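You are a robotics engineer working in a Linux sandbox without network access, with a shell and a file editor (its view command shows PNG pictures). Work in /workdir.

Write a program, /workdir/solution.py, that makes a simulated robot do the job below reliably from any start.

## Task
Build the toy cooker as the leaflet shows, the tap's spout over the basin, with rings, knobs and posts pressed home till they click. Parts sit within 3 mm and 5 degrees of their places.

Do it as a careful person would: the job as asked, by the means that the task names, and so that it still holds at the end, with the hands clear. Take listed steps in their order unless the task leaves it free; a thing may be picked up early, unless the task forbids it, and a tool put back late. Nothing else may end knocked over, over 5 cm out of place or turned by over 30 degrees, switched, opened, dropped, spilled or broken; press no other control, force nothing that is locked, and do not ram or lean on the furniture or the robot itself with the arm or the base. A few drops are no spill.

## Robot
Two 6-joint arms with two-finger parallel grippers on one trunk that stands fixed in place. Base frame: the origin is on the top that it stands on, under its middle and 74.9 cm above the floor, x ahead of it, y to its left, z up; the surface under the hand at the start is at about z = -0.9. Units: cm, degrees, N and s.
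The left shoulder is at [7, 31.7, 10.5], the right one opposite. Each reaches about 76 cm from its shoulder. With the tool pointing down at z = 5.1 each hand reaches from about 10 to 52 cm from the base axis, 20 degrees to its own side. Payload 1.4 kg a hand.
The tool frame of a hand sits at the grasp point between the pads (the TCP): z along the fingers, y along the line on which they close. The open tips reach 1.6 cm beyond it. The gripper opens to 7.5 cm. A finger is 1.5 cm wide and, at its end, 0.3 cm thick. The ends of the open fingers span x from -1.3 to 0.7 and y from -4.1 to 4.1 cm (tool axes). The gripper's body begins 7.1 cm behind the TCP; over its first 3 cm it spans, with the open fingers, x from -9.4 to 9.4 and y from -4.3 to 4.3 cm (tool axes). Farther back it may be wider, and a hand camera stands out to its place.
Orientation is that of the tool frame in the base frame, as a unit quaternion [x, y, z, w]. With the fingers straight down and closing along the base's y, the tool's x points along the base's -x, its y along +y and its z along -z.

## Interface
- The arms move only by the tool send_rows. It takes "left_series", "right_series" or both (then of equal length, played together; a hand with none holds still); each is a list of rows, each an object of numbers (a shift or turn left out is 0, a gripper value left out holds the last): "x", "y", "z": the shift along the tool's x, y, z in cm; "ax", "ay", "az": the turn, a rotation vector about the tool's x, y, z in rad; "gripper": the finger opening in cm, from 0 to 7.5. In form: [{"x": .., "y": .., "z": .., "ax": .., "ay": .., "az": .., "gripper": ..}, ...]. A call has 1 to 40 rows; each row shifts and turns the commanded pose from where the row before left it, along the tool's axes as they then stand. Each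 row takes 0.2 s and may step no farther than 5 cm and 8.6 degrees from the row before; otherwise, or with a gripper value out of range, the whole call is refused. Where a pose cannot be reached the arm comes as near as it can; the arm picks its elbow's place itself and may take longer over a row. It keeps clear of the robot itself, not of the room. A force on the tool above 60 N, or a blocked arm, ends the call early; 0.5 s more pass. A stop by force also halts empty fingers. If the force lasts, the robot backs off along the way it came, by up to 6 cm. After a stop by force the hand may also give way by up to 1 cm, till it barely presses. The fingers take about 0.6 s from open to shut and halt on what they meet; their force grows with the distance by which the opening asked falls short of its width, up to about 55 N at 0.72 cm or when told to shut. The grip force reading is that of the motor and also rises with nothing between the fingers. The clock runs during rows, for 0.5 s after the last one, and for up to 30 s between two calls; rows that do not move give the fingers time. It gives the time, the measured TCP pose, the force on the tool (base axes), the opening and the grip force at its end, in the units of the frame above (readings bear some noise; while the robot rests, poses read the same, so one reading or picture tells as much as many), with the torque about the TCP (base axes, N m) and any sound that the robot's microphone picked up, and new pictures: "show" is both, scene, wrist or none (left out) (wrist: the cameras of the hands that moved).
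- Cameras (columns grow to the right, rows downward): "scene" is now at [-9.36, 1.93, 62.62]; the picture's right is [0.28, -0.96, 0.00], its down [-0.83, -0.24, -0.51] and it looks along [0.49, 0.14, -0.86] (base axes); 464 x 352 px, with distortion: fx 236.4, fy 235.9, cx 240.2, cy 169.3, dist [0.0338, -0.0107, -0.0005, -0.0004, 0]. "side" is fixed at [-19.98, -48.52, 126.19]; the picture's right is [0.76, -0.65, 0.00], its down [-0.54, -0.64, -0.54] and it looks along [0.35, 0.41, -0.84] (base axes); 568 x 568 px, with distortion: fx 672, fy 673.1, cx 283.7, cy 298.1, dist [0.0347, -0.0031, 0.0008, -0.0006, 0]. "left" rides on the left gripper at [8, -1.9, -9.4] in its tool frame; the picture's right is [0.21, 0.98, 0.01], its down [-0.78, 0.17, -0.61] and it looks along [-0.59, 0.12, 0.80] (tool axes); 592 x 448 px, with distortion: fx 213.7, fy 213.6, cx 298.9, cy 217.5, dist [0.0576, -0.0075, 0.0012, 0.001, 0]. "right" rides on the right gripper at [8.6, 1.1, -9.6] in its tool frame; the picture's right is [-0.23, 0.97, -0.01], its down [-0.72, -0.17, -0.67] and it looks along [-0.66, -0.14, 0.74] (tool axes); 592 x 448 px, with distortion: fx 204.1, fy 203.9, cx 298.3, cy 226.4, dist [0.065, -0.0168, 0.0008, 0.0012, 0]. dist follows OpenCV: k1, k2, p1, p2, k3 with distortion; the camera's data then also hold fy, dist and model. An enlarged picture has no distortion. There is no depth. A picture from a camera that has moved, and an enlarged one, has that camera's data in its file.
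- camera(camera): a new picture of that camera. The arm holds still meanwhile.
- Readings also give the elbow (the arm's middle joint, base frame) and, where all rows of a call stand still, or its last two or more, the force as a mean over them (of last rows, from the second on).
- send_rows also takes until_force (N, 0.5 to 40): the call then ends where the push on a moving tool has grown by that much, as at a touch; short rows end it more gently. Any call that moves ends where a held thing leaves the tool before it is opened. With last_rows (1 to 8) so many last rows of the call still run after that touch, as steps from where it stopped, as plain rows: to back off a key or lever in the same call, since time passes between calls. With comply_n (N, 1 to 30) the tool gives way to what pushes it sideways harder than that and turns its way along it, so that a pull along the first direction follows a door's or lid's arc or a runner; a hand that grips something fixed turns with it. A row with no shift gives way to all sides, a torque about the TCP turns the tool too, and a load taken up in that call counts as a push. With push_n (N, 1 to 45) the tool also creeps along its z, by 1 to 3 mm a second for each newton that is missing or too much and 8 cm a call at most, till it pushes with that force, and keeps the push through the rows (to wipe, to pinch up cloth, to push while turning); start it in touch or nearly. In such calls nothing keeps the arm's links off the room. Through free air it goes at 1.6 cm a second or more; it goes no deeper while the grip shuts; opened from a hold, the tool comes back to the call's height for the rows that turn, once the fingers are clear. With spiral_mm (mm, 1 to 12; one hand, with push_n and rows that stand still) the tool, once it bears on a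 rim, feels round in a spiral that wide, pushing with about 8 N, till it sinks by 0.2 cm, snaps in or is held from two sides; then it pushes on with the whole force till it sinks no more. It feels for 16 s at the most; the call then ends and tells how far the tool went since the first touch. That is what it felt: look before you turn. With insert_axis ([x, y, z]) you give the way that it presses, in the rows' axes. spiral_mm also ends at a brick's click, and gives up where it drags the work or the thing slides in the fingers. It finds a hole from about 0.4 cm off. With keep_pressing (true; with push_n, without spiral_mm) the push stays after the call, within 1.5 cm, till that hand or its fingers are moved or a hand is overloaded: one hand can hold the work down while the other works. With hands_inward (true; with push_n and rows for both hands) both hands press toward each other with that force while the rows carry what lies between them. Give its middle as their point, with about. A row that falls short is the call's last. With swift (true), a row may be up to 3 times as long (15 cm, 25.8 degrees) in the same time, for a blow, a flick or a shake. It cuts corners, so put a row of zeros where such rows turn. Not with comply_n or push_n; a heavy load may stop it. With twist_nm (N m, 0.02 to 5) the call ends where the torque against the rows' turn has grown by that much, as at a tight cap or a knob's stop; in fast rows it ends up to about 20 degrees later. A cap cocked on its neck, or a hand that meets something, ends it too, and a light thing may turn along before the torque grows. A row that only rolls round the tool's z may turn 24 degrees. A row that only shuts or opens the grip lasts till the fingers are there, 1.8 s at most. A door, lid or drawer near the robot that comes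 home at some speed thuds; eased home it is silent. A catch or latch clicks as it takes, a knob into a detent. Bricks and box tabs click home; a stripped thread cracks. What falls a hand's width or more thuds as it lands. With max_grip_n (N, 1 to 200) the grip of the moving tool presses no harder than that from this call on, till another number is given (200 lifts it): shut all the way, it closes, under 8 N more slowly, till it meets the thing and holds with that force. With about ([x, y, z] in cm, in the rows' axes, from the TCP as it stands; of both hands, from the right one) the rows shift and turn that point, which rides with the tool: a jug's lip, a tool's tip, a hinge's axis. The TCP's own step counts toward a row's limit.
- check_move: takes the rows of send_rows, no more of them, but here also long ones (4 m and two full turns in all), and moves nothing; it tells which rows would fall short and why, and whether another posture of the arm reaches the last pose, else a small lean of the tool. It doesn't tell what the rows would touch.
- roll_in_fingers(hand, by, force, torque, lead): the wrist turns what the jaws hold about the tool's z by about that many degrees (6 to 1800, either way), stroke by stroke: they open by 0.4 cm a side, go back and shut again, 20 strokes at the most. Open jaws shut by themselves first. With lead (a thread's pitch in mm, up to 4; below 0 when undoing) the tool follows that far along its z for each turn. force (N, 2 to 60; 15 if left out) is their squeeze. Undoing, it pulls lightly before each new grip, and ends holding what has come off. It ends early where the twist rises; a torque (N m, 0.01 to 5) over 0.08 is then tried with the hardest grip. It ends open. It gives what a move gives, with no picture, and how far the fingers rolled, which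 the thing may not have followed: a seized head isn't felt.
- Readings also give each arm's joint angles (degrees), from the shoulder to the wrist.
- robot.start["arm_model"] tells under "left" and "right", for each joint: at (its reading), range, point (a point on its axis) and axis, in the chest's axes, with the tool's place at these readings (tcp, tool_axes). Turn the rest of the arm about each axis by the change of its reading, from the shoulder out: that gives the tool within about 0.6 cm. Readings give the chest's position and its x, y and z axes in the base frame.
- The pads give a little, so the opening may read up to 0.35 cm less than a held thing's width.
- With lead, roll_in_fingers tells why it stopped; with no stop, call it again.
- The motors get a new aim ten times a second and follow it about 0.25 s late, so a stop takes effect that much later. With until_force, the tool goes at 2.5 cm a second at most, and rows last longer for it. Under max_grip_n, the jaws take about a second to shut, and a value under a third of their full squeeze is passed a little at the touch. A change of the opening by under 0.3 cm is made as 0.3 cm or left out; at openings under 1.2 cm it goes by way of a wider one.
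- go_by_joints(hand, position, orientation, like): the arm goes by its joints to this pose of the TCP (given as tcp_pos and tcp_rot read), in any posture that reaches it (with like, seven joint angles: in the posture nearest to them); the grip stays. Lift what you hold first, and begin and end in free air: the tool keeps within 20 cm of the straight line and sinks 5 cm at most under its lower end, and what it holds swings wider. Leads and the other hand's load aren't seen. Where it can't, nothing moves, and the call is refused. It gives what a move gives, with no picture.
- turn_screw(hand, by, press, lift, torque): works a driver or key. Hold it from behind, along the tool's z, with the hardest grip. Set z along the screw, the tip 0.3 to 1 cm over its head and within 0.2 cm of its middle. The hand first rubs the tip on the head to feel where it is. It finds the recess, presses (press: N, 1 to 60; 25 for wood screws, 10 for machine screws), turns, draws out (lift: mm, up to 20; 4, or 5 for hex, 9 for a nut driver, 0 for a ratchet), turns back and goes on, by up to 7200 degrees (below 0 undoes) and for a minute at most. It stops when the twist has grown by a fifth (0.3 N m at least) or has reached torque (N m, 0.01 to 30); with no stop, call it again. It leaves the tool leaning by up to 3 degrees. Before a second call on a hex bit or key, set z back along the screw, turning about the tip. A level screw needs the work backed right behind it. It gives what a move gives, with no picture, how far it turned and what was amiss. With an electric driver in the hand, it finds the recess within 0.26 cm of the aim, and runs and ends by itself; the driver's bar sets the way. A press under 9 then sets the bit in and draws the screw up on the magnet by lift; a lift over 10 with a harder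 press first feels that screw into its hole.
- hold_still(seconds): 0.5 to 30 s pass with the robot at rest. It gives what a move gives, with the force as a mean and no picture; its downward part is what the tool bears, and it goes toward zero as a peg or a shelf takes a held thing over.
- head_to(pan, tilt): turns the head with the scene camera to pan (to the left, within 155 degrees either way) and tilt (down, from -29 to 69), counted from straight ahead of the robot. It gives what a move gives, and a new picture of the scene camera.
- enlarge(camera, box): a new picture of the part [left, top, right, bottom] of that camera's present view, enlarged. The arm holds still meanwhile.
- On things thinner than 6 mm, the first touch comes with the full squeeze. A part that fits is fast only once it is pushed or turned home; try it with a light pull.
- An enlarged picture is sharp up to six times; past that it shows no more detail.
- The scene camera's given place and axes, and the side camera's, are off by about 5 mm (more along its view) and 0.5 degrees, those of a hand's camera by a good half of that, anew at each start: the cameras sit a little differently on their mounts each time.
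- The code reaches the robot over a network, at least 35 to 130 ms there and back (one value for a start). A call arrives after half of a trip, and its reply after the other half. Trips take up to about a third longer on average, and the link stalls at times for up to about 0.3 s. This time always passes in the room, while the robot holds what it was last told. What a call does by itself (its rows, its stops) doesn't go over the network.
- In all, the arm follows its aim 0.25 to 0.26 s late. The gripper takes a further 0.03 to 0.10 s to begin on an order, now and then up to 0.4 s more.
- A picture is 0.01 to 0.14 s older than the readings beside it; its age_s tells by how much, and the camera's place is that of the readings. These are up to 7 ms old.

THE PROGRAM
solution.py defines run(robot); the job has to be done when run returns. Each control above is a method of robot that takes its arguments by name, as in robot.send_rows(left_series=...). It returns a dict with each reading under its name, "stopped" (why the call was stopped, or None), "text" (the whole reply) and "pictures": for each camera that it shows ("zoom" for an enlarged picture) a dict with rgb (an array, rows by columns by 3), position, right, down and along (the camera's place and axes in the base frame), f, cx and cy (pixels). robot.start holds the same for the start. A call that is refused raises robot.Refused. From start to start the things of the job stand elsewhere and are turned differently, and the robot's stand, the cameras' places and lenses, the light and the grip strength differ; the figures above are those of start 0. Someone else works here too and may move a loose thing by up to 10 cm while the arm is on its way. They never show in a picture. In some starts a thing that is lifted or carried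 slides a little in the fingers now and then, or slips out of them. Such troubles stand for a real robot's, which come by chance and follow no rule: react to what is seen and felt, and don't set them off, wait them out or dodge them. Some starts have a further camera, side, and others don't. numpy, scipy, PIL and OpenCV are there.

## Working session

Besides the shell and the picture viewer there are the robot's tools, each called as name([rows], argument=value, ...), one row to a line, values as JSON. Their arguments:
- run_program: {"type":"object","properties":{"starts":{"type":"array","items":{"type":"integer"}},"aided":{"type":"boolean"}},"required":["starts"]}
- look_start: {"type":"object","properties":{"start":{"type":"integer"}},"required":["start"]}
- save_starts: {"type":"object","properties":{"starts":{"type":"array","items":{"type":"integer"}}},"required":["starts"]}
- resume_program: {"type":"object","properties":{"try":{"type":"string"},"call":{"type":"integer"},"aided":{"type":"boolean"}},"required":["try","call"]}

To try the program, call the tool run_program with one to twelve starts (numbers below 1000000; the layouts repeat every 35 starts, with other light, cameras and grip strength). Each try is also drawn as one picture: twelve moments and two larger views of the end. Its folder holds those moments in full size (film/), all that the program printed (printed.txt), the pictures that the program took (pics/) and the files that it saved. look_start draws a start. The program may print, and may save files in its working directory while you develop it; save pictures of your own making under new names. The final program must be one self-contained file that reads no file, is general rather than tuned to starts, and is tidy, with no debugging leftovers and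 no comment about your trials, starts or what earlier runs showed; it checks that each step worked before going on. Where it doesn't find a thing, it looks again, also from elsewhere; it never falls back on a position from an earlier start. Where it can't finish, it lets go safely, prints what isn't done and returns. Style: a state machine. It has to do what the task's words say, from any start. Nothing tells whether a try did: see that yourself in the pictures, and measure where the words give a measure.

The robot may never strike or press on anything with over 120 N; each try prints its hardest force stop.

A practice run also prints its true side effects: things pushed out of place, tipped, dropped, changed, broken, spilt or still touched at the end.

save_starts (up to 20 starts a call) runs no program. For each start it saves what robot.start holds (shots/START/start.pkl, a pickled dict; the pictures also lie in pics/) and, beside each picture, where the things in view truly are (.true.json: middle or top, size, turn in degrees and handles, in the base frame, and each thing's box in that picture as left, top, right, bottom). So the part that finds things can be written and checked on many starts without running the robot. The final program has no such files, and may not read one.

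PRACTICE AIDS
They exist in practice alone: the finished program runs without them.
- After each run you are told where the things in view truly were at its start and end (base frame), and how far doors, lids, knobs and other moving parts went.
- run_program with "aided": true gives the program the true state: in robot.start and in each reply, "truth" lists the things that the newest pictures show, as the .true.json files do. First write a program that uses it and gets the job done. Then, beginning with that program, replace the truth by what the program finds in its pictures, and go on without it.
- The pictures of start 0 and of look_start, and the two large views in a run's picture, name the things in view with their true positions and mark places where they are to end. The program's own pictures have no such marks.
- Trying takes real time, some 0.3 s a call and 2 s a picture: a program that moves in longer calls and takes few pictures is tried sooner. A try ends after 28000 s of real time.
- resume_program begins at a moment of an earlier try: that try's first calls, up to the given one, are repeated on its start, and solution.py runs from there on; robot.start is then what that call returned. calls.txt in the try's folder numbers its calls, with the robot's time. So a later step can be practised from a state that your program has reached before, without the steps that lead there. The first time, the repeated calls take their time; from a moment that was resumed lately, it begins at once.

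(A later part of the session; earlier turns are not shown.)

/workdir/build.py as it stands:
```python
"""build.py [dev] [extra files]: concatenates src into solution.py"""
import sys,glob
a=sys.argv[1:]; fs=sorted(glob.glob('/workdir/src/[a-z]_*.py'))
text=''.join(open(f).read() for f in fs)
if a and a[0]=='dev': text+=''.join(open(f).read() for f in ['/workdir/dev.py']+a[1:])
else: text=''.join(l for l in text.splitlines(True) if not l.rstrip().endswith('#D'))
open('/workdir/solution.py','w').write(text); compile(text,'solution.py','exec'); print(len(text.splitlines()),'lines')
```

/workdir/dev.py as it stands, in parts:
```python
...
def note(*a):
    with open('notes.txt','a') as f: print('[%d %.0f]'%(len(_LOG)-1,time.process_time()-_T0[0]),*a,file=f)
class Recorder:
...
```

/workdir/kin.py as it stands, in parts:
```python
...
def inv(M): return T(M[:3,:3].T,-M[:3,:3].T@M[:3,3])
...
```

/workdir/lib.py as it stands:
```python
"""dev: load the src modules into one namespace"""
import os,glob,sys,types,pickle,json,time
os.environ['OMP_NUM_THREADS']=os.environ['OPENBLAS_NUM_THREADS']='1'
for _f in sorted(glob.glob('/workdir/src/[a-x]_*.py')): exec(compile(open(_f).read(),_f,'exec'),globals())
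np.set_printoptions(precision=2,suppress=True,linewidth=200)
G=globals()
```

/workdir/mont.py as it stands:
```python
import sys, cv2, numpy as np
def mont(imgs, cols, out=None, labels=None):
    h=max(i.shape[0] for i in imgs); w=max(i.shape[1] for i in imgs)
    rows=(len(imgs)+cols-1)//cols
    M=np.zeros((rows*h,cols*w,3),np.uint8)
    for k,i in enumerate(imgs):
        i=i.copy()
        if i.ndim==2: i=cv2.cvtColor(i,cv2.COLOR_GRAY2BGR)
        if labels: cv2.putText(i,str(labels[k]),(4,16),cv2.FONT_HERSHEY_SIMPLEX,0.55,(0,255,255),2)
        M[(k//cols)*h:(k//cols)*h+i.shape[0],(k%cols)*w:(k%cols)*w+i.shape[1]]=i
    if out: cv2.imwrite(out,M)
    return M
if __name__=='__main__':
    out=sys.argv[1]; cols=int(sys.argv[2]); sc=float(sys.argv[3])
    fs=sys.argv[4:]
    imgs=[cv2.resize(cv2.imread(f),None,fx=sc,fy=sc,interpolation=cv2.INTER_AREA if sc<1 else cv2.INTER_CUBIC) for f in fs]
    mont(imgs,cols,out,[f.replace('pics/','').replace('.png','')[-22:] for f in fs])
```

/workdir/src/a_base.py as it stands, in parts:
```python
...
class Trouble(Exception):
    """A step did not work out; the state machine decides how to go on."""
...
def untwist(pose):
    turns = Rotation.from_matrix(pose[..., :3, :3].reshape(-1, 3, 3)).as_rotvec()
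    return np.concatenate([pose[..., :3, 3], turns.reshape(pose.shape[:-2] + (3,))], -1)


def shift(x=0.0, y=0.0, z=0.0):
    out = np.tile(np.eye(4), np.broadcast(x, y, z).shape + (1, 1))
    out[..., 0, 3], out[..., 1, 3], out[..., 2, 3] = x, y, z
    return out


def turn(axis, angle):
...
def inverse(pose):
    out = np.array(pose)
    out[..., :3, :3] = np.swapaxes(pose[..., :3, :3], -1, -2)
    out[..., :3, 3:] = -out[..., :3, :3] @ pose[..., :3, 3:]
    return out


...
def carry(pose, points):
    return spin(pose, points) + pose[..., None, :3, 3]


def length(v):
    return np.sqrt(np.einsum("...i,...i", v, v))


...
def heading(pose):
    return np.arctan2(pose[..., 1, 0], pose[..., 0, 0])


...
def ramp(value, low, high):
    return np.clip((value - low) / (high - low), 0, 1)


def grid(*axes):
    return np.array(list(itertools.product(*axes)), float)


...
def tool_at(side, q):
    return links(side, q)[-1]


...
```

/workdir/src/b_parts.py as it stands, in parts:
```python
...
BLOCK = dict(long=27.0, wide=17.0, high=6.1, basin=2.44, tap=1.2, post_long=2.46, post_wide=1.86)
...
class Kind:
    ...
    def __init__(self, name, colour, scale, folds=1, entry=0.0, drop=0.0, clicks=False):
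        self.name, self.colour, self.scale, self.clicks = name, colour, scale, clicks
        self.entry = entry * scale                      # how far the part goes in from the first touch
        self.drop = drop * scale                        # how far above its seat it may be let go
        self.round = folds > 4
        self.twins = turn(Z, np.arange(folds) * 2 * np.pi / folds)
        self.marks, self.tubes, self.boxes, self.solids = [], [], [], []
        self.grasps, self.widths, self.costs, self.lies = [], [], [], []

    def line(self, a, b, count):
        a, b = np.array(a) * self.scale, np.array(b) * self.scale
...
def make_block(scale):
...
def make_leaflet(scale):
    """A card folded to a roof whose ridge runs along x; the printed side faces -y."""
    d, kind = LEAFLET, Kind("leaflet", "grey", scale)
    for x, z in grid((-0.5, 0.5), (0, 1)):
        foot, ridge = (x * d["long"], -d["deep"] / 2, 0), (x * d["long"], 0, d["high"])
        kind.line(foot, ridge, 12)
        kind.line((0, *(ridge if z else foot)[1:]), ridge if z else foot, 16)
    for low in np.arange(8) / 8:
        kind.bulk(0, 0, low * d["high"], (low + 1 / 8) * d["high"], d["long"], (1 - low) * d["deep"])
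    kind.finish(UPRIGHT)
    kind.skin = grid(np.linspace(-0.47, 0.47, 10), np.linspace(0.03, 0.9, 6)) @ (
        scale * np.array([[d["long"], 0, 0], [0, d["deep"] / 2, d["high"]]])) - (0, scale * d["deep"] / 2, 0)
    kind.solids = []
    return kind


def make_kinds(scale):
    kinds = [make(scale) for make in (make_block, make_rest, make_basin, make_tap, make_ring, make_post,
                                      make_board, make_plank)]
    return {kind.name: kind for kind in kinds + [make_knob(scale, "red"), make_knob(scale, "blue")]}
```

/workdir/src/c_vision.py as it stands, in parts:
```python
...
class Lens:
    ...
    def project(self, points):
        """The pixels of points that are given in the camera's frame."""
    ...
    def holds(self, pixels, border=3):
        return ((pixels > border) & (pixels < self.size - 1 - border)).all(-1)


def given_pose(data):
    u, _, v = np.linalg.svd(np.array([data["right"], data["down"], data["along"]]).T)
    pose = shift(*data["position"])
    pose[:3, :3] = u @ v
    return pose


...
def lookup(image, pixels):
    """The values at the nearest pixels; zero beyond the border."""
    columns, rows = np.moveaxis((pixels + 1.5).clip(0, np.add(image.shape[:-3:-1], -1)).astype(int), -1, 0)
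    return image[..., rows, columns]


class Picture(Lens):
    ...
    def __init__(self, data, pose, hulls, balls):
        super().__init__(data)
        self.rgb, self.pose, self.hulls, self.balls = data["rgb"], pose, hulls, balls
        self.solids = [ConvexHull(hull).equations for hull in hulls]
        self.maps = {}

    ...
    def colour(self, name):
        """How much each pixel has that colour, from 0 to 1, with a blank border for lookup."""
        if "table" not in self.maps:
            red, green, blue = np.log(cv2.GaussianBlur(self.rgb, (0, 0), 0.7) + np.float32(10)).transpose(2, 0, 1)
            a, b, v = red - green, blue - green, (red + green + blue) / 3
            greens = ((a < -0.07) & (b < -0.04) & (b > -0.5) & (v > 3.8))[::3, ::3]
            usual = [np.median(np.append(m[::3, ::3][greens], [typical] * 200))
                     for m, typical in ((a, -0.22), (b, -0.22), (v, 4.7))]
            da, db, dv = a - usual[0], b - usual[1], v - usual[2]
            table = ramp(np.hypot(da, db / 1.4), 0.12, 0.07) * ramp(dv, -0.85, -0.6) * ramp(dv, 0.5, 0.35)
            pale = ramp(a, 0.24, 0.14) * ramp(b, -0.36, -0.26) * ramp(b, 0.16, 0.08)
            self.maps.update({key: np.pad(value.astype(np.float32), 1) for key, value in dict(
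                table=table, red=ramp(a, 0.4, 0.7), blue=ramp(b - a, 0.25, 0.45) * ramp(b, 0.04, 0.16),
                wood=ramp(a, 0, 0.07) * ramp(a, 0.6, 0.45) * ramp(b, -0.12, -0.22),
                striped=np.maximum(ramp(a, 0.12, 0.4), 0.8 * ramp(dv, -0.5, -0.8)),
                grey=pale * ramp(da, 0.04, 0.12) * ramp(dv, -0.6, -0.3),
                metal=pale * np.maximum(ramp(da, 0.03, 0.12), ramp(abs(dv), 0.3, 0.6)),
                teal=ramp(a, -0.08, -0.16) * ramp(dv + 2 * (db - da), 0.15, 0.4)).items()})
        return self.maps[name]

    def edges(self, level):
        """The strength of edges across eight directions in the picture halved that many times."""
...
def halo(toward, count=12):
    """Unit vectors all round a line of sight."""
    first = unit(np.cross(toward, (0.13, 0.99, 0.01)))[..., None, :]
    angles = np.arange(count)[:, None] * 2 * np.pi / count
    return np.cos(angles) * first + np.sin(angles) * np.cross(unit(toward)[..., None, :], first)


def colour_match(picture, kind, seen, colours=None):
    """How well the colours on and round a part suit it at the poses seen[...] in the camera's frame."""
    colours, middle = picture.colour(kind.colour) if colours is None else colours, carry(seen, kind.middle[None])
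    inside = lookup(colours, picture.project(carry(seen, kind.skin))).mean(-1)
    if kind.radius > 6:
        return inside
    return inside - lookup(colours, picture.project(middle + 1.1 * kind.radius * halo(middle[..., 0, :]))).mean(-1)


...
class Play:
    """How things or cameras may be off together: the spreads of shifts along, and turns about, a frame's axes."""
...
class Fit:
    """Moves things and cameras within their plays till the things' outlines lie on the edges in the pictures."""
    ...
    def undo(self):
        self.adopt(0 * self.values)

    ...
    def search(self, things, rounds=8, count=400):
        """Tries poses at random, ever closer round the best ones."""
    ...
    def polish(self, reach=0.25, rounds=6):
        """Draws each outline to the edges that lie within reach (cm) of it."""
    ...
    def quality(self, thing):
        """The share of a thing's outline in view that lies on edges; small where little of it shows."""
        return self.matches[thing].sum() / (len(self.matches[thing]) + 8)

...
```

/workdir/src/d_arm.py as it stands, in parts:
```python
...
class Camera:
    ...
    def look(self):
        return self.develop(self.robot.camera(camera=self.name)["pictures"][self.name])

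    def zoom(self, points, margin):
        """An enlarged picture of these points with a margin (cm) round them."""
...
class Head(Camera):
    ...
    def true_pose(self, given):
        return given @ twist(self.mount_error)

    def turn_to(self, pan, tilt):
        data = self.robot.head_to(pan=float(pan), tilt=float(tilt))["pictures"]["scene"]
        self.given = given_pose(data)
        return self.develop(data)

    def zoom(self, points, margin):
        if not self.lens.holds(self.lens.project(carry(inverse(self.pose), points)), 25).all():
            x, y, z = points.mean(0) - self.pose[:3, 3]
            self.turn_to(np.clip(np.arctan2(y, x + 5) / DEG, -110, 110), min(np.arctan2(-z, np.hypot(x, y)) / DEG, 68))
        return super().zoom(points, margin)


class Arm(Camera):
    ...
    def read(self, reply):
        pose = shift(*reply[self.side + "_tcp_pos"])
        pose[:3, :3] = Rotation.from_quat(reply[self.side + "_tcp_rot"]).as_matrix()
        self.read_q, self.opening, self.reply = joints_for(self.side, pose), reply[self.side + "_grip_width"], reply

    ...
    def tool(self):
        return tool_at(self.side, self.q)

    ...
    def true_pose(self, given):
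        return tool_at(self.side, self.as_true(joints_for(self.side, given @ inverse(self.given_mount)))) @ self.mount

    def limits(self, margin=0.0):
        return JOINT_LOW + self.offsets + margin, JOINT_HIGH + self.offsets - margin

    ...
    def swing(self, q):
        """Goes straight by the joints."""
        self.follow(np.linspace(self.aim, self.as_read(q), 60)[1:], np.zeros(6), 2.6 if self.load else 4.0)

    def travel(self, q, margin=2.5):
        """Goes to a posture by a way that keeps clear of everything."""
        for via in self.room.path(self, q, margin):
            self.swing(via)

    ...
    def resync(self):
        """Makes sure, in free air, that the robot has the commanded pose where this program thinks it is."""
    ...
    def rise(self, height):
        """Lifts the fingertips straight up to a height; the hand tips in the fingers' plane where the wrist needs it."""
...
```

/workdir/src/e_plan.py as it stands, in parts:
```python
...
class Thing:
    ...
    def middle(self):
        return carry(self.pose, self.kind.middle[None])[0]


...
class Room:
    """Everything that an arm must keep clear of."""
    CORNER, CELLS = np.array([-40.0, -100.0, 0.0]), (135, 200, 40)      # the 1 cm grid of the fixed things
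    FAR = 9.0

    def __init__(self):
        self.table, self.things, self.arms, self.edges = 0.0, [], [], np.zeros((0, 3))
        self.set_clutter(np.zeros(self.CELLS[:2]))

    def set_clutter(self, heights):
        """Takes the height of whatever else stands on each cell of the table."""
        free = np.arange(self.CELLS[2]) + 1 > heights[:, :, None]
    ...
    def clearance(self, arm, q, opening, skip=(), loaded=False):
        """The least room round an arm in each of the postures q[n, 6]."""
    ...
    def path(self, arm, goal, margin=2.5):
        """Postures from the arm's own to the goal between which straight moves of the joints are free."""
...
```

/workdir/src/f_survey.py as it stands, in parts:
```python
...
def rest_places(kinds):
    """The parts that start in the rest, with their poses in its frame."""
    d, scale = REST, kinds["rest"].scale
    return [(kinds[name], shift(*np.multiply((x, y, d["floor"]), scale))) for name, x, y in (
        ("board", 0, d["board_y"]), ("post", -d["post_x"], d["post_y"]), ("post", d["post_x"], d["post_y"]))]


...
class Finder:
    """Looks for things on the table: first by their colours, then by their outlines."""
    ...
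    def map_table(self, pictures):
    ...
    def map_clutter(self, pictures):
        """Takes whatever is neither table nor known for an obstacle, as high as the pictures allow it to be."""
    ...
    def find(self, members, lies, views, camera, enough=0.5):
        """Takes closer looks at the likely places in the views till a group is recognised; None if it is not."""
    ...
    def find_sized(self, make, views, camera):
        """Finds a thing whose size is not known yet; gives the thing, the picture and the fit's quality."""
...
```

View /workdir/v/m1.png

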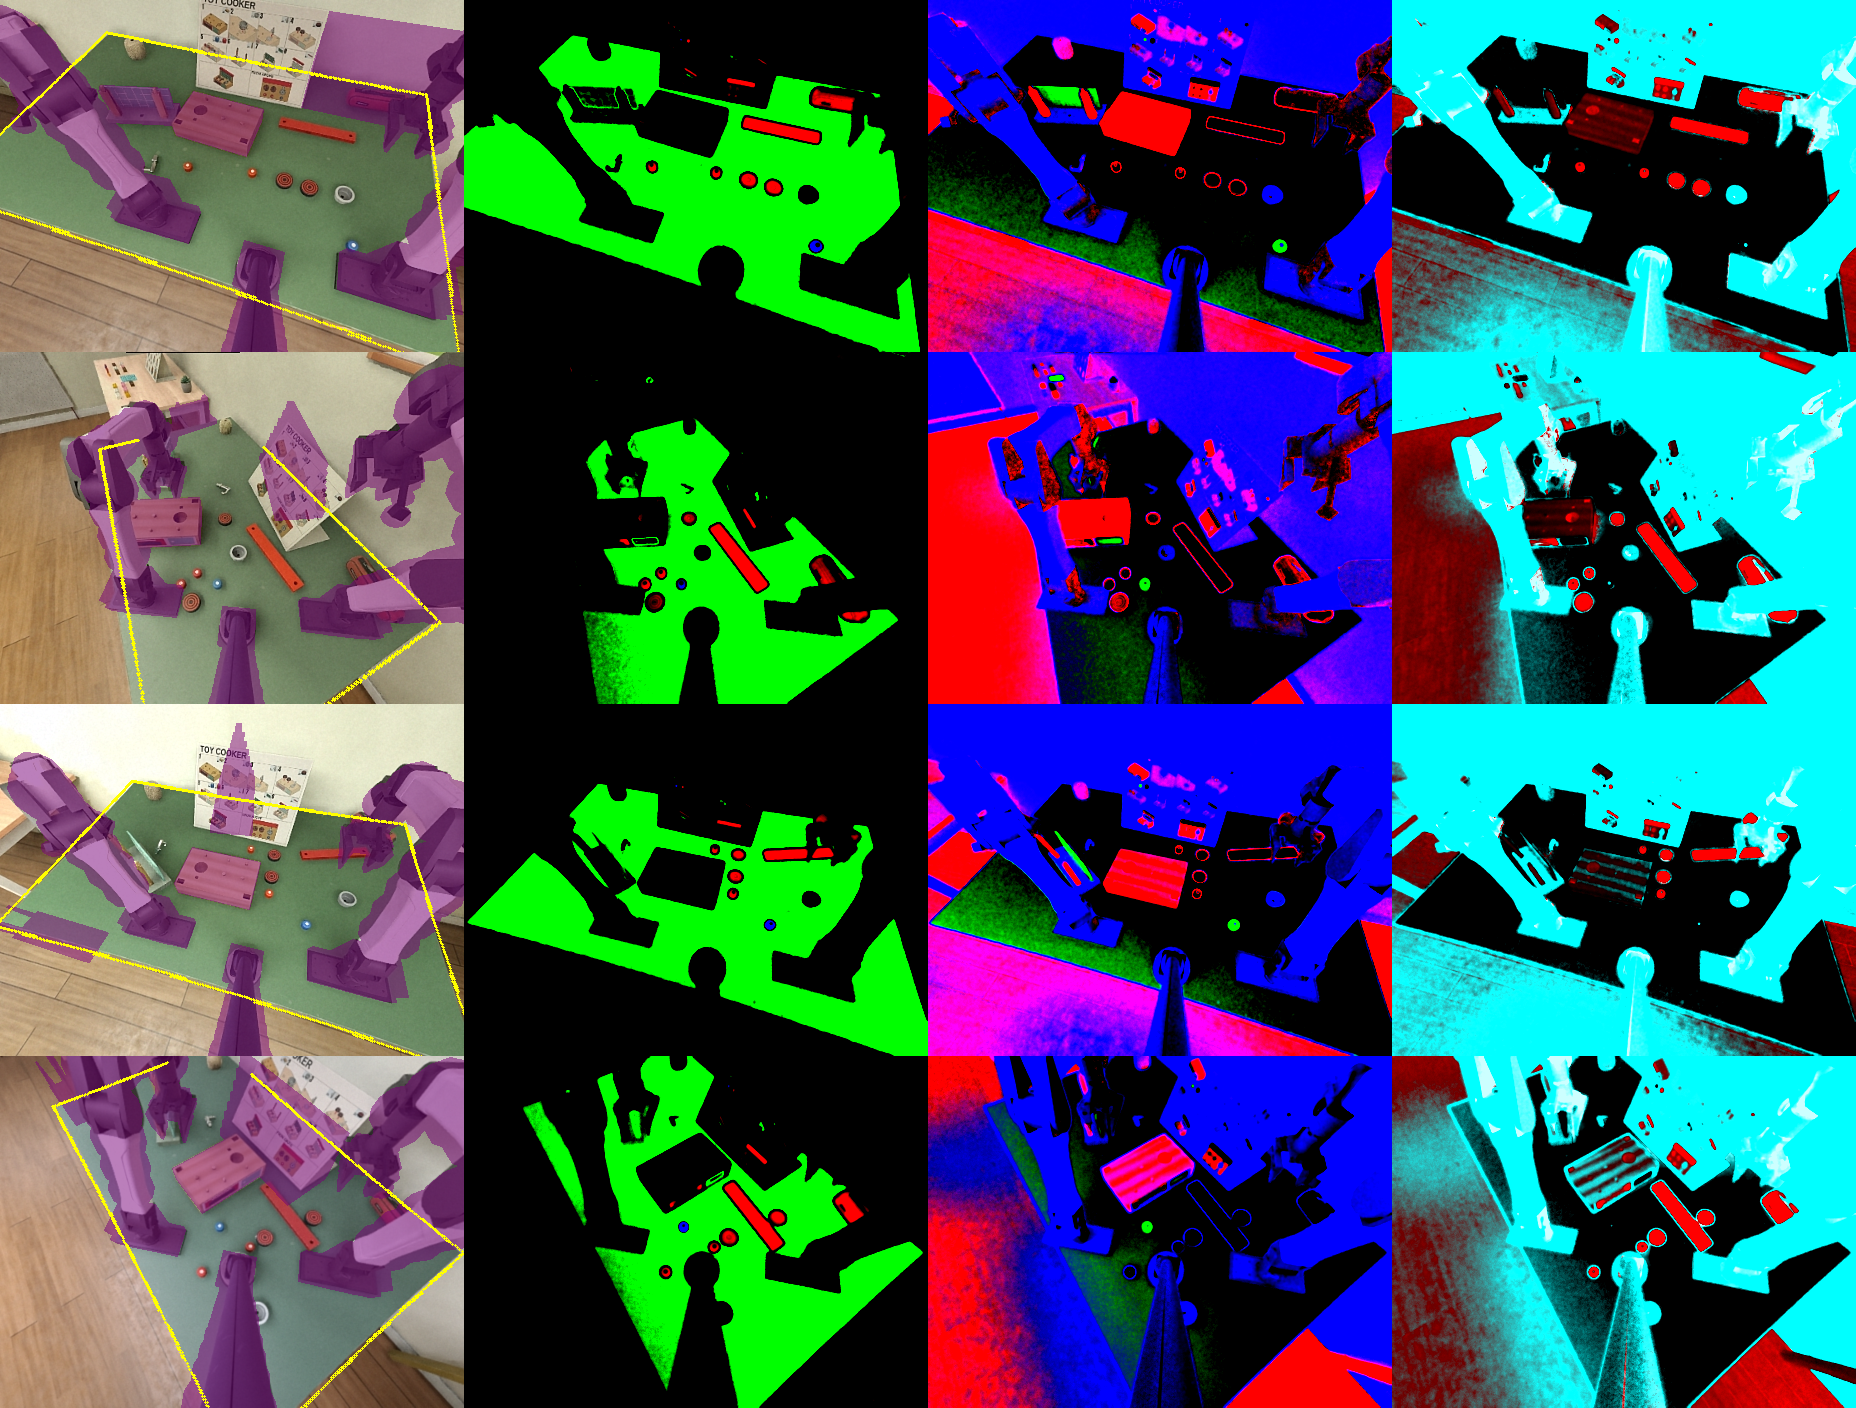

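```bash
cd /workdir && python3 - <<'E'
def sub(f,*pairs):
    p='/workdir/src/'+f; s=open(p).read()
    for a,b in zip(pairs[::2],pairs[1::2]):
        assert s.count(a)==1,(f,a,s.count(a)); s=s.replace(a,b)
    open(p,'w').write(s)
open('/workdir/ed.py','w').write('''def sub(f,*pairs):
    import glob
    p=glob.glob('/workdir/src/'+f+'*')[0] if len(f)==1 else f; s=open(p).read()
    for a,b in zip(pairs[::2],pairs[1::2]):
        assert s.count(a)==1,(f,a,s.count(a)); s=s.replace(a,b)
    open(p,'w').write(s)
def redef(f,name,text):
    """replace a def/class (by its header start, incl. indentation) with text"""
    import glob,re
    p=glob.glob('/workdir/src/'+f+'*')[0]; L=open(p).read().split('\\n')
    i=[k for k,l in enumerate(L) if l.startswith(name)]; assert len(i)==1,(name,i); i=i[0]
    ind=len(name)-len(name.lstrip()); j=i+1
    while j<len(L) and (not L[j].strip() or len(L[j])-len(L[j].lstrip())>ind): j+=1
    while not L[j-1].strip(): j-=1
    new=text.strip('\\n').split('\\n') if text.strip() else []
    if not new:
        while j<len(L) and not L[j].strip() and not L[i-1].strip(): i-=1
    open(p,'w').write('\\n'.join(L[:i]+new+L[j:]))
''')
sub('c_vision.py',"""    if kind.radius > 6:
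        return inside
    return inside - lookup(colours, picture.project(middle + 1.1 * kind.radius * halo(middle[..., 0, :]))).mean(-1)
""","""    around = middle + 1.1 * kind.radius * halo(middle[..., 0, :]) if kind.radius < 6 else carry(seen, kind.skirt)
    return inside - lookup(colours, picture.project(around)).sum(-1) / max(around.shape[-2], 1)
""","red=ramp(a, 0.4, 0.7)","red=ramp(a, 0.38, 0.62)","wood=ramp(a, 0, 0.07) * ramp(a, 0.6, 0.45) * ramp(b, -0.12, -0.22)","wood=ramp(a, -0.03, 0.04) * ramp(a, 0.6, 0.45) * ramp(a - b, 0.12, 0.3)",
"        self.solids = [ConvexHull","        self.given = given_pose(data)\n        self.solids = [ConvexHull")
sub('b_parts.py',"""        self.grasps, self.widths, self.costs, self.lies = [], [], [], []
""","""        self.grasps, self.widths, self.costs, self.lies = [], [], [], []
        self.skirt = np.zeros((0, 3))                   # points beside a large thing that do not have its colour
""","""    kind.skin = grid(np.linspace(-0.47, 0.47, 10), np.linspace(0.03, 0.9, 6)) @ (
        scale * np.array([[d["long"], 0, 0], [0, d["deep"] / 2, d["high"]]])) - (0, scale * d["deep"] / 2, 0)
""","""    face = scale * np.array([[d["long"], 0, 0], [0, d["deep"] / 2, d["high"]], [0, -d["deep"] / 2, 0]])
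    kind.skin = grid(np.linspace(-0.46, 0.46, 10), (0.04, 0.15, 0.3, 0.5), [1]) @ face
    kind.skirt = np.vstack([grid(np.linspace(-0.5, 0.5, 10), [-0.07], [1]), grid((-0.55, 0.55), (0.03, 0.15, 0.3), [1])]) @ face
""")
E
cat >> src/f_survey.py <<'E'


# ---------------------------------------------------------------- calibration

class Calibration:
    """Works out from views of the block how the joints' readings and the cameras' mounts are off, and the toy's size."""
    BLOCK_SPREADS = np.array([2, 2, 0.6, 2 * DEG, 0.03])                # place, heading, size
    HEAD_SPREADS = np.array([0.5, 0.5, 0.9, 0.5 * DEG, 0.5 * DEG, 0.5 * DEG])
    ARM_SPREADS = np.r_[np.array([2.5, 1.2, 2.5, 2.5, 2.5, 2.5]) * DEG, [0.25] * 3, [0.3 * DEG] * 3, 0.35 * SAG]
    UNSTEADY = np.r_[[0.05] * 3, [0.13 * DEG] * 3]                      # what no calibration explains

    def __init__(self, room, head, block):
        self.room, self.head, self.block = room, head, block
        self.first = np.r_[block.pose[:2, 3], room.table, heading(block.pose), block.kind.scale]
        self.sightings = {camera: [] for camera in [head] + room.arms}
        self.values = np.zeros(11 + 18 * len(room.arms))

    def postures(self, arm, count):
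        """Postures, well clear of everything and unlike each other, from which a hand's camera sees the block."""
        q = RANDOM.uniform(*arm.limits(6 * DEG), (40000, 6))
        toward = self.block.middle - ARM_BASES[arm.side]
        q[:, 0] = np.arctan2(toward[1], toward[0]) + RANDOM.uniform(-1, 1, len(q))
        q[:, 1:3] = RANDOM.uniform((-25 * DEG, 45 * DEG), (65 * DEG, 150 * DEG), (len(q), 2))
        q[:, 3:5] *= 1, 0.6
        tools = tool_at(arm.side, q)
        eyes = tools @ arm.mount
        top = carry(self.block.pose, self.block.kind.points[self.block.kind.points[:, 2] == 0][::9])
        away = eyes[:, :3, 3] - top.mean(0)
        keep = np.flatnonzero((tools[:, 2, 2] < -0.35) & (tools[:, 2, 3] > 9) & (away[:, 2] > 0.42 * length(away))
                              & (length(away) < 50) & (abs(q[:, 0]) < 110 * DEG))
        there = carry(inverse(eyes[keep]), top)
        keep = keep[(arm.lens.holds(arm.lens.project(there), 15) & (there[..., 1] < 0.15 * there[..., 2])).mean(1) > 0.85]
        keep = keep[self.room.clearance(arm, q[keep], WIDEST) > 6]
        if len(keep) < count:
            raise Trouble(f"the {arm.side} hand's camera cannot be brought to see the block")
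        nearness, chosen = 1 / (length(away[keep]) + 25), [keep[np.argsort(length(away[keep]))[len(keep) // 2]]]
        while len(chosen) < count:
            unlike = length((q[keep, None] - q[chosen]) * (1.3, 1, 1, 1, 1, 0.6)).min(1)
            chosen.append(keep[(unlike * nearness).argmax()])
        return q[chosen]

    def add(self, camera, picture, shifts, degrees):
        """Measures the camera's pose against the block, which may be off by that much, and solves anew."""
        frame = picture.pose if camera is self.head else camera.tool
        lever, play = inverse(picture.pose) @ frame, Play([picture], frame, shifts, degrees)
        fit = Fit([picture], [self.block], [play], self.room.things)
        for _ in range(3):
            fit.undo()
            if fit.search([self.block], 11, 700).polish(0.4).quality(self.block) > 0.55:
                break
        note("sight", camera.name, "q %.2f" % fit.quality(self.block), fit.values * play.spreads / np.repeat((1, DEG), 3))  #D
        if fit.quality(self.block) > 0.45:
            doubt = np.linalg.inv(fit.knowledge + 0.01 * np.eye(6)) * np.outer(play.spreads, play.spreads)
            relative = inverse(self.block.pose) @ picture.pose
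            relative[:3, 3] /= self.block.kind.scale
            weights = np.linalg.inv(np.linalg.cholesky(2 * doubt + np.diag(self.UNSTEADY ** 2)))
            self.sightings[camera].append((picture.given, relative, lever, weights))
            self.solve()

    def adopt(self, values):
        self.head.mount_error = values[5:11] * self.HEAD_SPREADS
        for arm, own in zip(self.room.arms, values[11:].reshape(-1, 18) * self.ARM_SPREADS):
            arm.offsets, arm.mount_error, arm.sag = own[:6], own[6:12], SAG + own[12:]
        x, y, self.room.table, yaw, scale = self.first + values[:5] * self.BLOCK_SPREADS
        return shift(x, y, self.room.table + BLOCK["high"] * scale) @ turn(Z, yaw), scale

    def misses(self, values):
        pose, scale = self.adopt(values)
        out = [values]
        for camera, sightings in self.sightings.items():
            if sightings:
                given, relative, lever, weights = (np.array(column) for column in zip(*sightings))
                relative[:, :3, 3] *= scale
                miss = weights @ untwist(inverse(pose @ relative @ lever) @ camera.true_pose(given) @ lever)[..., None]
                out.append((miss / (1 + (miss ** 2).sum(1, keepdims=True) / 40) ** 0.3).ravel())
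        return np.concatenate(out)

    def solve(self):
        self.values = least_squares(self.misses, self.values, method="lm", xtol=1e-4, ftol=1e-5).x
        self.block.pose, scale = self.adopt(self.values)
        self.block.kind = make_block(scale)
E
cat > e1.py <<'E'
def run(robot):
    robot=Recorder(robot); room=Room(); room.table=-.4
    room.arms=[Arm(robot,room,h) for h in ARM_BASES]; head=Head(robot,room); F=Finder(room)
    for arm in room.arms:
        arm.rise(21); note('risen',arm.tool[:3,3],arm.q/DEG)
        arm.swing(np.r_[arm.q[0],STOWED[1:3],arm.q[3:]]); arm.swing(STOWED); a=arm.q; arm.resync(); note('stowed',a/DEG,arm.q/DEG)
    views=[head.turn_to(pan,56) for pan in (55,-55,0)]
    F.map_table(views); note('edges',room.edges.round(2).tolist())
    block,pic,q=F.find_sized(make_block,views,head); room.things.append(block); note('block',q,block.kind.scale)
    leaf,_,q=F.find_sized(make_leaflet,views,head); room.things.append(leaf); note('leaf',q)
    K=make_kinds(block.kind.scale)
    room.things+=F.find([(K['rest'],np.eye(4))]+rest_places(K),K['rest'].lies,views,head) or []
    F.map_clutter(views)
    cal=Calibration(room,head,block); cal.add(head,pic,.3,.3)
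    for arm in room.arms:
        for i,q in enumerate(cal.postures(arm,8)):
            try: arm.travel(q,5)
            except Trouble as e: note(e); continue
            n=len(cal.sightings[arm])
            p=arm.look() if n<2 else arm.zoom(carry(block.pose,block.kind.corners),2.5)
            cal.add(arm,p,*((2,3.5) if n==0 else (1,2.2) if n<3 else (.5,1)))
        arm.travel(STOWED,5)
    for arm in room.arms: note(arm.side,arm.offsets/DEG,arm.mount_error,arm.sag/DEG)
    note('head',head.mount_error[:3],head.mount_error[3:]/DEG,'table',room.table,'L',block.kind.scale*27,block.pose[:2,3],heading(block.pose)/DEG)
    note('chi',(cal.misses(cal.values)[len(cal.values):].reshape(-1,6)**2).sum(1))
    K=make_kinds(block.kind.scale)
    for p in views: p.pose=head.true_pose(p.given)
    room.things=[block,leaf]
    room.things+=F.find([(K['rest'],np.eye(4))]+rest_places(K),K['rest'].lies,views,head) or []
    for name in ('plank','basin','ring','ring','red knob','red knob','blue knob','tap'):
        k=K[name]; r=F.find([(k,np.eye(4))],k.lies if name=='tap' else k.lies[:1],views,head); room.things+=r or []; note(name,r and r[0].middle)
    F.map_clutter(views)
    pickle.dump(dict(things=[(t.kind.name,t.kind.scale,t.pose,t.place,t.middle) for t in room.things],table=room.table,edges=room.edges,clutter=room.clutter.astype(np.float16),
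        head=head.mount_error,arms=[(a.offsets,a.mount_error,a.sag) for a in room.arms]),open('state.pkl','wb'))
E
python3 tsurv0.py 1 34 2 3 12 18 20 26 28 30 | cut -c1-90; python3 build.py dev e1.py
```

```text
1 blk 0.71 [ 0.59  0.44 -0.19  1.01] leaf 0.48 [-0.15 -0.95 -0.09  1.04] rest [ 42.7    0.
34 blk 0.72 [-0.08 -0.17  0.55  0.99] leaf 0.56 [-0.28 -0.19  0.25  0.99] rest None t 0.7 
2 blk 0.68 [-0.13 -0.36 -0.11  1.02] leaf 0.48 [1.08 0.32 4.36 1.02] rest [-37.89  -6.85  
3 blk 0.77 [ 0.8  -0.17  0.15  1.01] leaf 0.66 [ 1.41  0.07 -0.81  1.  ] rest [0.8  0.21 0
12 blk 0.78 [-0.85  0.61  0.    1.  ] leaf 0.68 [-1.11  0.64  0.17  0.99] rest [-1.31  0.4
18 blk 0.80 [ 0.06  0.33 -0.36  1.02] leaf 0.67 [ 0.39 -0.88 -0.22  0.99] rest [-0.06  0.6
20 blk 0.83 [-1.19 -0.64 -0.78  0.98] leaf 0.84 [-0.88 -2.47 -1.24  1.06] rest [-1.16 -1.1
26 blk 0.73 [ 0.46 -0.24 -0.36  1.01] leaf 0.54 [ 0.69 -0.15 -0.33  1.  ] rest [ 0.35 -0.2
28 blk 0.79 [0.66 0.27 0.11 1.03] leaf 0.50 [ 1.34  0.28 -0.95  1.01] rest [0.31 0.95 0.44
30 blk 0.66 [-1.46 -0.14  0.81  0.99] leaf 0.53 [-29.12  54.9  -85.38   0.98] rest None t 
1562 lines
```

run_program(starts=[0,1,12], aided=true)

```text
start 0: the program crashed; ended at 34 s after 15 calls; force stops 0; side effects: none; picture: runs/009_start0/film.png
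truly, at the start (base frame, cm): toy cooker block middle [41.7, 24.0, 2.8], turned 86.0 degrees; toy sink basin middle [26.8, -19.2, 0.3], turned 91.0 degrees; toy tap middle [21.1, 40.3, -0.1], turned 12.0 degrees; tiled back board middle [42.4, 52.7, 4.7], turned 103.0 degrees; red toy plank middle [50.1, -8.7, -0.1], turned 90.0 degrees; toy hob ring middle [26.7, -9.4, -0.2], turned -127.0 degrees; toy hob ring middle [27.1, -1.8, -0.2], turned 95.0 degrees; red toy knob middle [23.4, 28.2, 0.1], turned -2.0 degrees; red toy knob middle [27.0, 8.3, 0.1], turned 84.0 degrees; blue toy knob middle [12.9, -22.3, 0.1], turned -171.0 degrees; grooved post middle [36.2, 59.6, 6.5], turned 103.0 degrees; grooved post middle [40.0, 43.7, 6.5], turned 103.0 degrees; parts rest middle [40.1, 52.1, 0.2], turned -77.0 degrees; pencil case middle [68.6, -28.1, 2.2], turned -87.0 degrees
truly, at the end (base frame, cm): toy cooker block middle [41.7, 24.0, 2.8], turned 86.0 degrees; toy sink basin middle [26.8, -19.2, 0.3], turned 91.0 degrees; toy tap middle [21.1, 40.3, -0.1], turned 12.0 degrees; tiled back board middle [42.4, 52.7, 4.7], turned 103.0 degrees; red toy plank middle [50.1, -8.7, -0.1], turned 90.0 degrees; toy hob ring middle [26.7, -9.4, -0.2], turned -127.0 degrees; toy hob ring middle [27.1, -1.8, -0.2], turned 95.0 degrees; red toy knob middle [23.4, 28.2, 0.1], turned -2.0 degrees; red toy knob middle [27.0, 8.3, 0.1], turned 84.0 degrees; blue toy knob middle [12.9, -22.3, 0.1], turned -171.0 degrees; grooved post middle [36.2, 59.6, 6.5], turned 103.0 degrees; grooved post middle [40.0, 43.7, 6.5], turned 103.0 degrees
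Traceback (most recent call last):
  File "solution.py", line 1544, in run
    for i,q in enumerate(cal.postures(arm,8)):
                         ~~~~~~~~~~~~^^^^^^^
  File "solution.py", line 1440, in postures
    raise Trouble(f"the {arm.side} hand's camera cannot be brought to see the block")
<run_path>.Trouble: the left hand's camera cannot be brought to see the block

start 1: the program crashed; ended at 34 s after 18 calls; force stops 0; side effects: none; picture: runs/009_start1/film.png
truly, at the start (base frame, cm): toy cooker block middle [33.9, 31.9, 3.7], turned -81.0 degrees; toy sink basin middle [24.0, 1.6, 0.9], turned -149.0 degrees; toy tap middle [56.9, 11.9, 0.4], turned 71.0 degrees; tiled back board middle [67.5, 39.2, 5.7], turned 3.0 degrees; red toy plank middle [25.3, -10.6, 0.4], turned 35.0 degrees; toy hob ring middle [5.7, 15.0, 0.3], turned 80.0 degrees; toy hob ring middle [39.8, 8.3, 0.3], turned -36.0 degrees; red toy knob middle [11.1, 19.5, 0.6], turned -32.0 degrees; red toy knob middle [15.5, 15.0, 0.6], turned 177.0 degrees; blue toy knob middle [12.3, 7.6, 0.6], turned -139.0 degrees; grooved post middle [76.4, 44.7, 7.8], turned 3.0 degrees; grooved post middle [58.2, 43.7, 7.8], turned 179.0 degrees; leaflet middle [49.4, -16.4, 12.3], turned -157.0 degrees; pencil case middle [15.3, -41.7, 2.7], turned -160.0 degrees; parts rest middle [67.4, 41.8, 0.7], turned -177.0 degrees
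truly, at the end (base frame, cm): toy cooker block middle [33.9, 31.9, 3.7], turned -81.0 degrees; toy sink basin middle [24.0, 1.6, 0.9], turned -149.0 degrees; toy tap middle [56.9, 11.9, 0.4], turned 71.0 degrees; tiled back board middle [67.5, 39.2, 5.7], turned 3.0 degrees; red toy plank middle [25.3, -10.6, 0.4], turned 35.0 degrees; toy hob ring middle [5.7, 15.0, 0.3], turned 80.0 degrees; toy hob ring middle [39.8, 8.3, 0.3], turned -36.0 degrees; red toy knob middle [11.1, 19.5, 0.6], turned -32.0 degrees; red toy knob middle [15.5, 15.0, 0.6], turned 177.0 degrees; blue toy knob middle [12.3, 7.6, 0.6], turned -139.0 degrees; grooved post middle [76.4, 44.7, 7.8], turned 3.0 degrees; grooved post middle [58.2, 43.7, 7.8], turned 179.0 degrees
Traceback (most recent call last):
  File "solution.py", line 1544, in run
    for i,q in enumerate(cal.postures(arm,8)):
                         ~~~~~~~~~~~~^^^^^^^
  File "solution.py", line 1440, in postures
    raise Trouble(f"the {arm.side} hand's camera cannot be brought to see the block")
<run_path>.Trouble: the left hand's camera cannot be brought to see the block

start 12: the program crashed; ended at 32 s after 14 calls; force stops 0; side effects: none; picture: runs/009_start12/film.png
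truly, at the start (base frame, cm): toy cooker block middle [30.3, -4.2, 2.9], turned 79.0 degrees; toy sink basin middle [32.6, -30.8, 0.4], turned -171.0 degrees; toy tap middle [16.6, 24.1, 0.0], turned 119.0 degrees; tiled back board middle [41.8, 27.1, 4.8], turned 93.0 degrees; red toy plank middle [39.9, -46.5, -0.1], turned 73.0 degrees; toy hob ring middle [23.5, -35.3, -0.1], turned -13.0 degrees; toy hob ring middle [15.4, -53.0, -0.1], turned -151.0 degrees; red toy knob middle [21.3, -43.2, 0.1], turned -25.0 degrees; red toy knob middle [17.1, -22.5, 0.1], turned -119.0 degrees; blue toy knob middle [44.6, -11.2, 0.1], turned -42.0 degrees; grooved post middle [36.3, 35.2, 6.8], turned 93.0 degrees; grooved post middle [37.3, 18.5, 6.8], turned 93.0 degrees; parts rest middle [39.0, 27.0, 0.2], turned -87.0 degrees; leaflet middle [62.4, -16.5, 12.0], turned -99.0 degrees; pencil case middle [53.3, -66.2, 2.4], turned -115.0 degrees; ball of twine middle [77.9, 39.2, 2.6], turned -56.0 degrees
truly, at the end (base frame, cm): toy cooker block middle [30.3, -4.2, 2.9], turned 79.0 degrees; toy sink basin middle [32.6, -30.8, 0.4], turned -171.0 degrees; toy tap middle [16.6, 24.1, 0.0], turned 119.0 degrees; tiled back board middle [41.8, 27.1, 4.8], turned 93.0 degrees; red toy plank middle [39.9, -46.5, -0.1], turned 73.0 degrees; toy hob ring middle [23.5, -35.3, -0.1], turned -13.0 degrees; toy hob ring middle [15.4, -53.0, -0.1], turned -151.0 degrees; red toy knob middle [21.3, -43.2, 0.1], turned -25.0 degrees; red toy knob middle [17.1, -22.5, 0.1], turned -119.0 degrees; blue toy knob middle [44.6, -11.2, 0.1], turned -42.0 degrees; grooved post middle [36.3, 35.2, 6.8], turned 93.0 degrees; grooved post middle [37.3, 18.5, 6.8], turned 93.0 degrees
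Traceback (most recent call last):
  File "solution.py", line 1544, in run
    for i,q in enumerate(cal.postures(arm,8)):
                         ~~~~~~~~~~~~^^^^^^^
  File "solution.py", line 1440, in postures
    raise Trouble(f"the {arm.side} hand's camera cannot be brought to see the block")
<run_path>.Trouble: the left hand's camera cannot be brought to see the block
```

```bash
cd /workdir && sed -i 's/FAR = 9.0/FAR = 12.0/' src/e_plan.py && cat > rp.py <<'E'
"""dev: replay a run's log through the current code. rp.py rundir [extra files]"""
from lib import *
def readlog(d):
    L=[]
    with open(d+'/log.pkl','rb') as f:
        while True:
            try: L.append(pickle.load(f))
            except EOFError: break
    by={}
    for f in sorted(glob.glob(d+'/pics/*.png'),key=lambda f:int(os.path.basename(f).split('_')[0])): by.setdefault(f.split('_')[-1][:-4],[]).append(f)
    for n,k,r in L:
        for c,p in r.get('pictures',{}).items():
            if by.get(c): p['file']=by[c].pop(0)
    return L
def withrgb(r):
    r=dict(r); r['pictures']={c:dict(p,rgb=cv2.imread(p['file'])[:,:,::-1].copy()) for c,p in r.get('pictures',{}).items()}; return r
class End(BaseException): pass
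class Replay:
    class Refused(Exception): pass
    def __init__(s,d,upto=10**9): s.L=readlog(os.path.abspath(d))[:upto+1]; s.i=0; s.start=withrgb(s.L[0][2])
    def __getattr__(s,n):
        def f(**k):
            s.i+=1
            if s.i>=len(s.L) or s.L[s.i][0]!=n: raise End('%d %s vs %s'%(s.i,n,s.L[s.i][0] if s.i<len(s.L) else None))
            return withrgb(s.L[s.i][2])
        return f
def load(*extra):
    for f in sorted(glob.glob('/workdir/src/[y-z]_*.py'))+['/workdir/dev.py']+['/workdir/'+e for e in extra]: exec(compile(open(f).read(),f,'exec'),G)
    os.makedirs('/workdir/tmp',exist_ok=True); os.chdir('/workdir/tmp'); os.system('rm -rf notes.txt log.pkl ov')
if __name__=='__main__':
    R=Replay(sys.argv[1]); load(*sys.argv[2:])
    try: G['run'](R)
    except End as e: print('END',e)
    print(open('notes.txt').read()[-3000:])
E
cat runs/009_start1/notes.txt; ls runs/009_start1/pics | head -30 | tr '\n' ' '; for s in 0 1 12; do python3 rp.py runs/009_start$s e1.py | grep -v "risen\|stowed"; done
```

```text
[1 0] risen [38.28 29.73 22.36] [-0.42 12.08 67.32 86.05  0.03 -0.53]
[4 0] stowed [  0.14 -44.87 109.83 -24.5   -0.27  -0.29] [  0.23 -44.95 109.87 -24.57  -0.25  -0.15]
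[4 0] risen [ 30.46 -29.62  28.23] [ 0.48 -9.21 75.91 87.36  0.46  0.48]
[7 0] stowed [  0.89 -45.04 109.97 -24.57  -0.66  -0.66] [  0.22 -45.02 109.98 -24.72  -0.32  -0.35]
[10 0] edges [[-0.85, -0.53, -25.27], [0.53, -0.85, -55.8], [-0.53, 0.85, -32.27], [0.85, 0.53, -116.33]]
[11 1] block 0.8596925111871553 1.084103448022968
[12 2] leaf 0.5619078679018658
[18 5] sight scene q 0.89 [ 0.26 -0.13  0.15 -0.11 -0.22  0.02]
000_left.json 000_left.png 000_right.json 000_right.png 000_scene.json 000_scene.png 000_side.json 000_side.png 011_scene.json 011_scene.png 012_scene.json 012_scene.png 013_scene.json 013_scene.png 014_zoom.json 014_zoom.png 015_zoom.json 015_zoom.png 016_scene.json 016_scene.png 017_zoom.json 017_zoom.png 018_zoom.json 018_zoom.png 019_zoom.json 019_zoom.png 020_scene.json 020_scene.png 021_zoom.json 021_zoom.png END 16 send_rows vs None
[11 0] edges [[-0.0, -1.0, -45.0], [1.0, -0.0, -79.0], [-1.0, 0.0, -6.0], [-0.0, 1.0, -92.0]]
[12 1] block 0.7712133448229328 0.940651438263423
[13 1] leaf 0.7515547956481063
[15 3] sight scene q 0.85 [-0.13  0.45 -0.01  0.35  0.1   0.01]

END 19 send_rows vs None
[10 0] edges [[-0.85, -0.53, -25.27], [0.53, -0.85, -55.8], [-0.53, 0.85, -32.27], [0.85, 0.53, -116.33]]
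[11 1] block 0.8596925111871553 1.084103448022968
[12 1] leaf 0.5619078679018658
[18 5] sight scene q 0.89 [ 0.26 -0.13  0.15 -0.11 -0.22  0.02]

END 15 send_rows vs None
[11 0] edges [[-0.99, 0.17, -9.18], [0.17, 0.99, -68.83], [-0.17, -0.99, -70.94], [0.99, -0.17, -77.23]]
[12 1] block 0.8483535471028714 0.9836622353770205
[13 1] leaf 0.6209387759905011
[14 3] sight scene q 0.86 [-0.01  0.19  0.01  0.15  0.01 -0.01]
```

```bash
cd /workdir && python3 mont.py v/m1.png 4 1 $(ls runs/009_start1/pics/0[12]*.png | head -8) $(ls runs/009_start0/pics/0[12]*_scene.png|head -3) $(ls runs/009_start0/pics/*zoom.png | tail -1)
```

```text
(no output)
```

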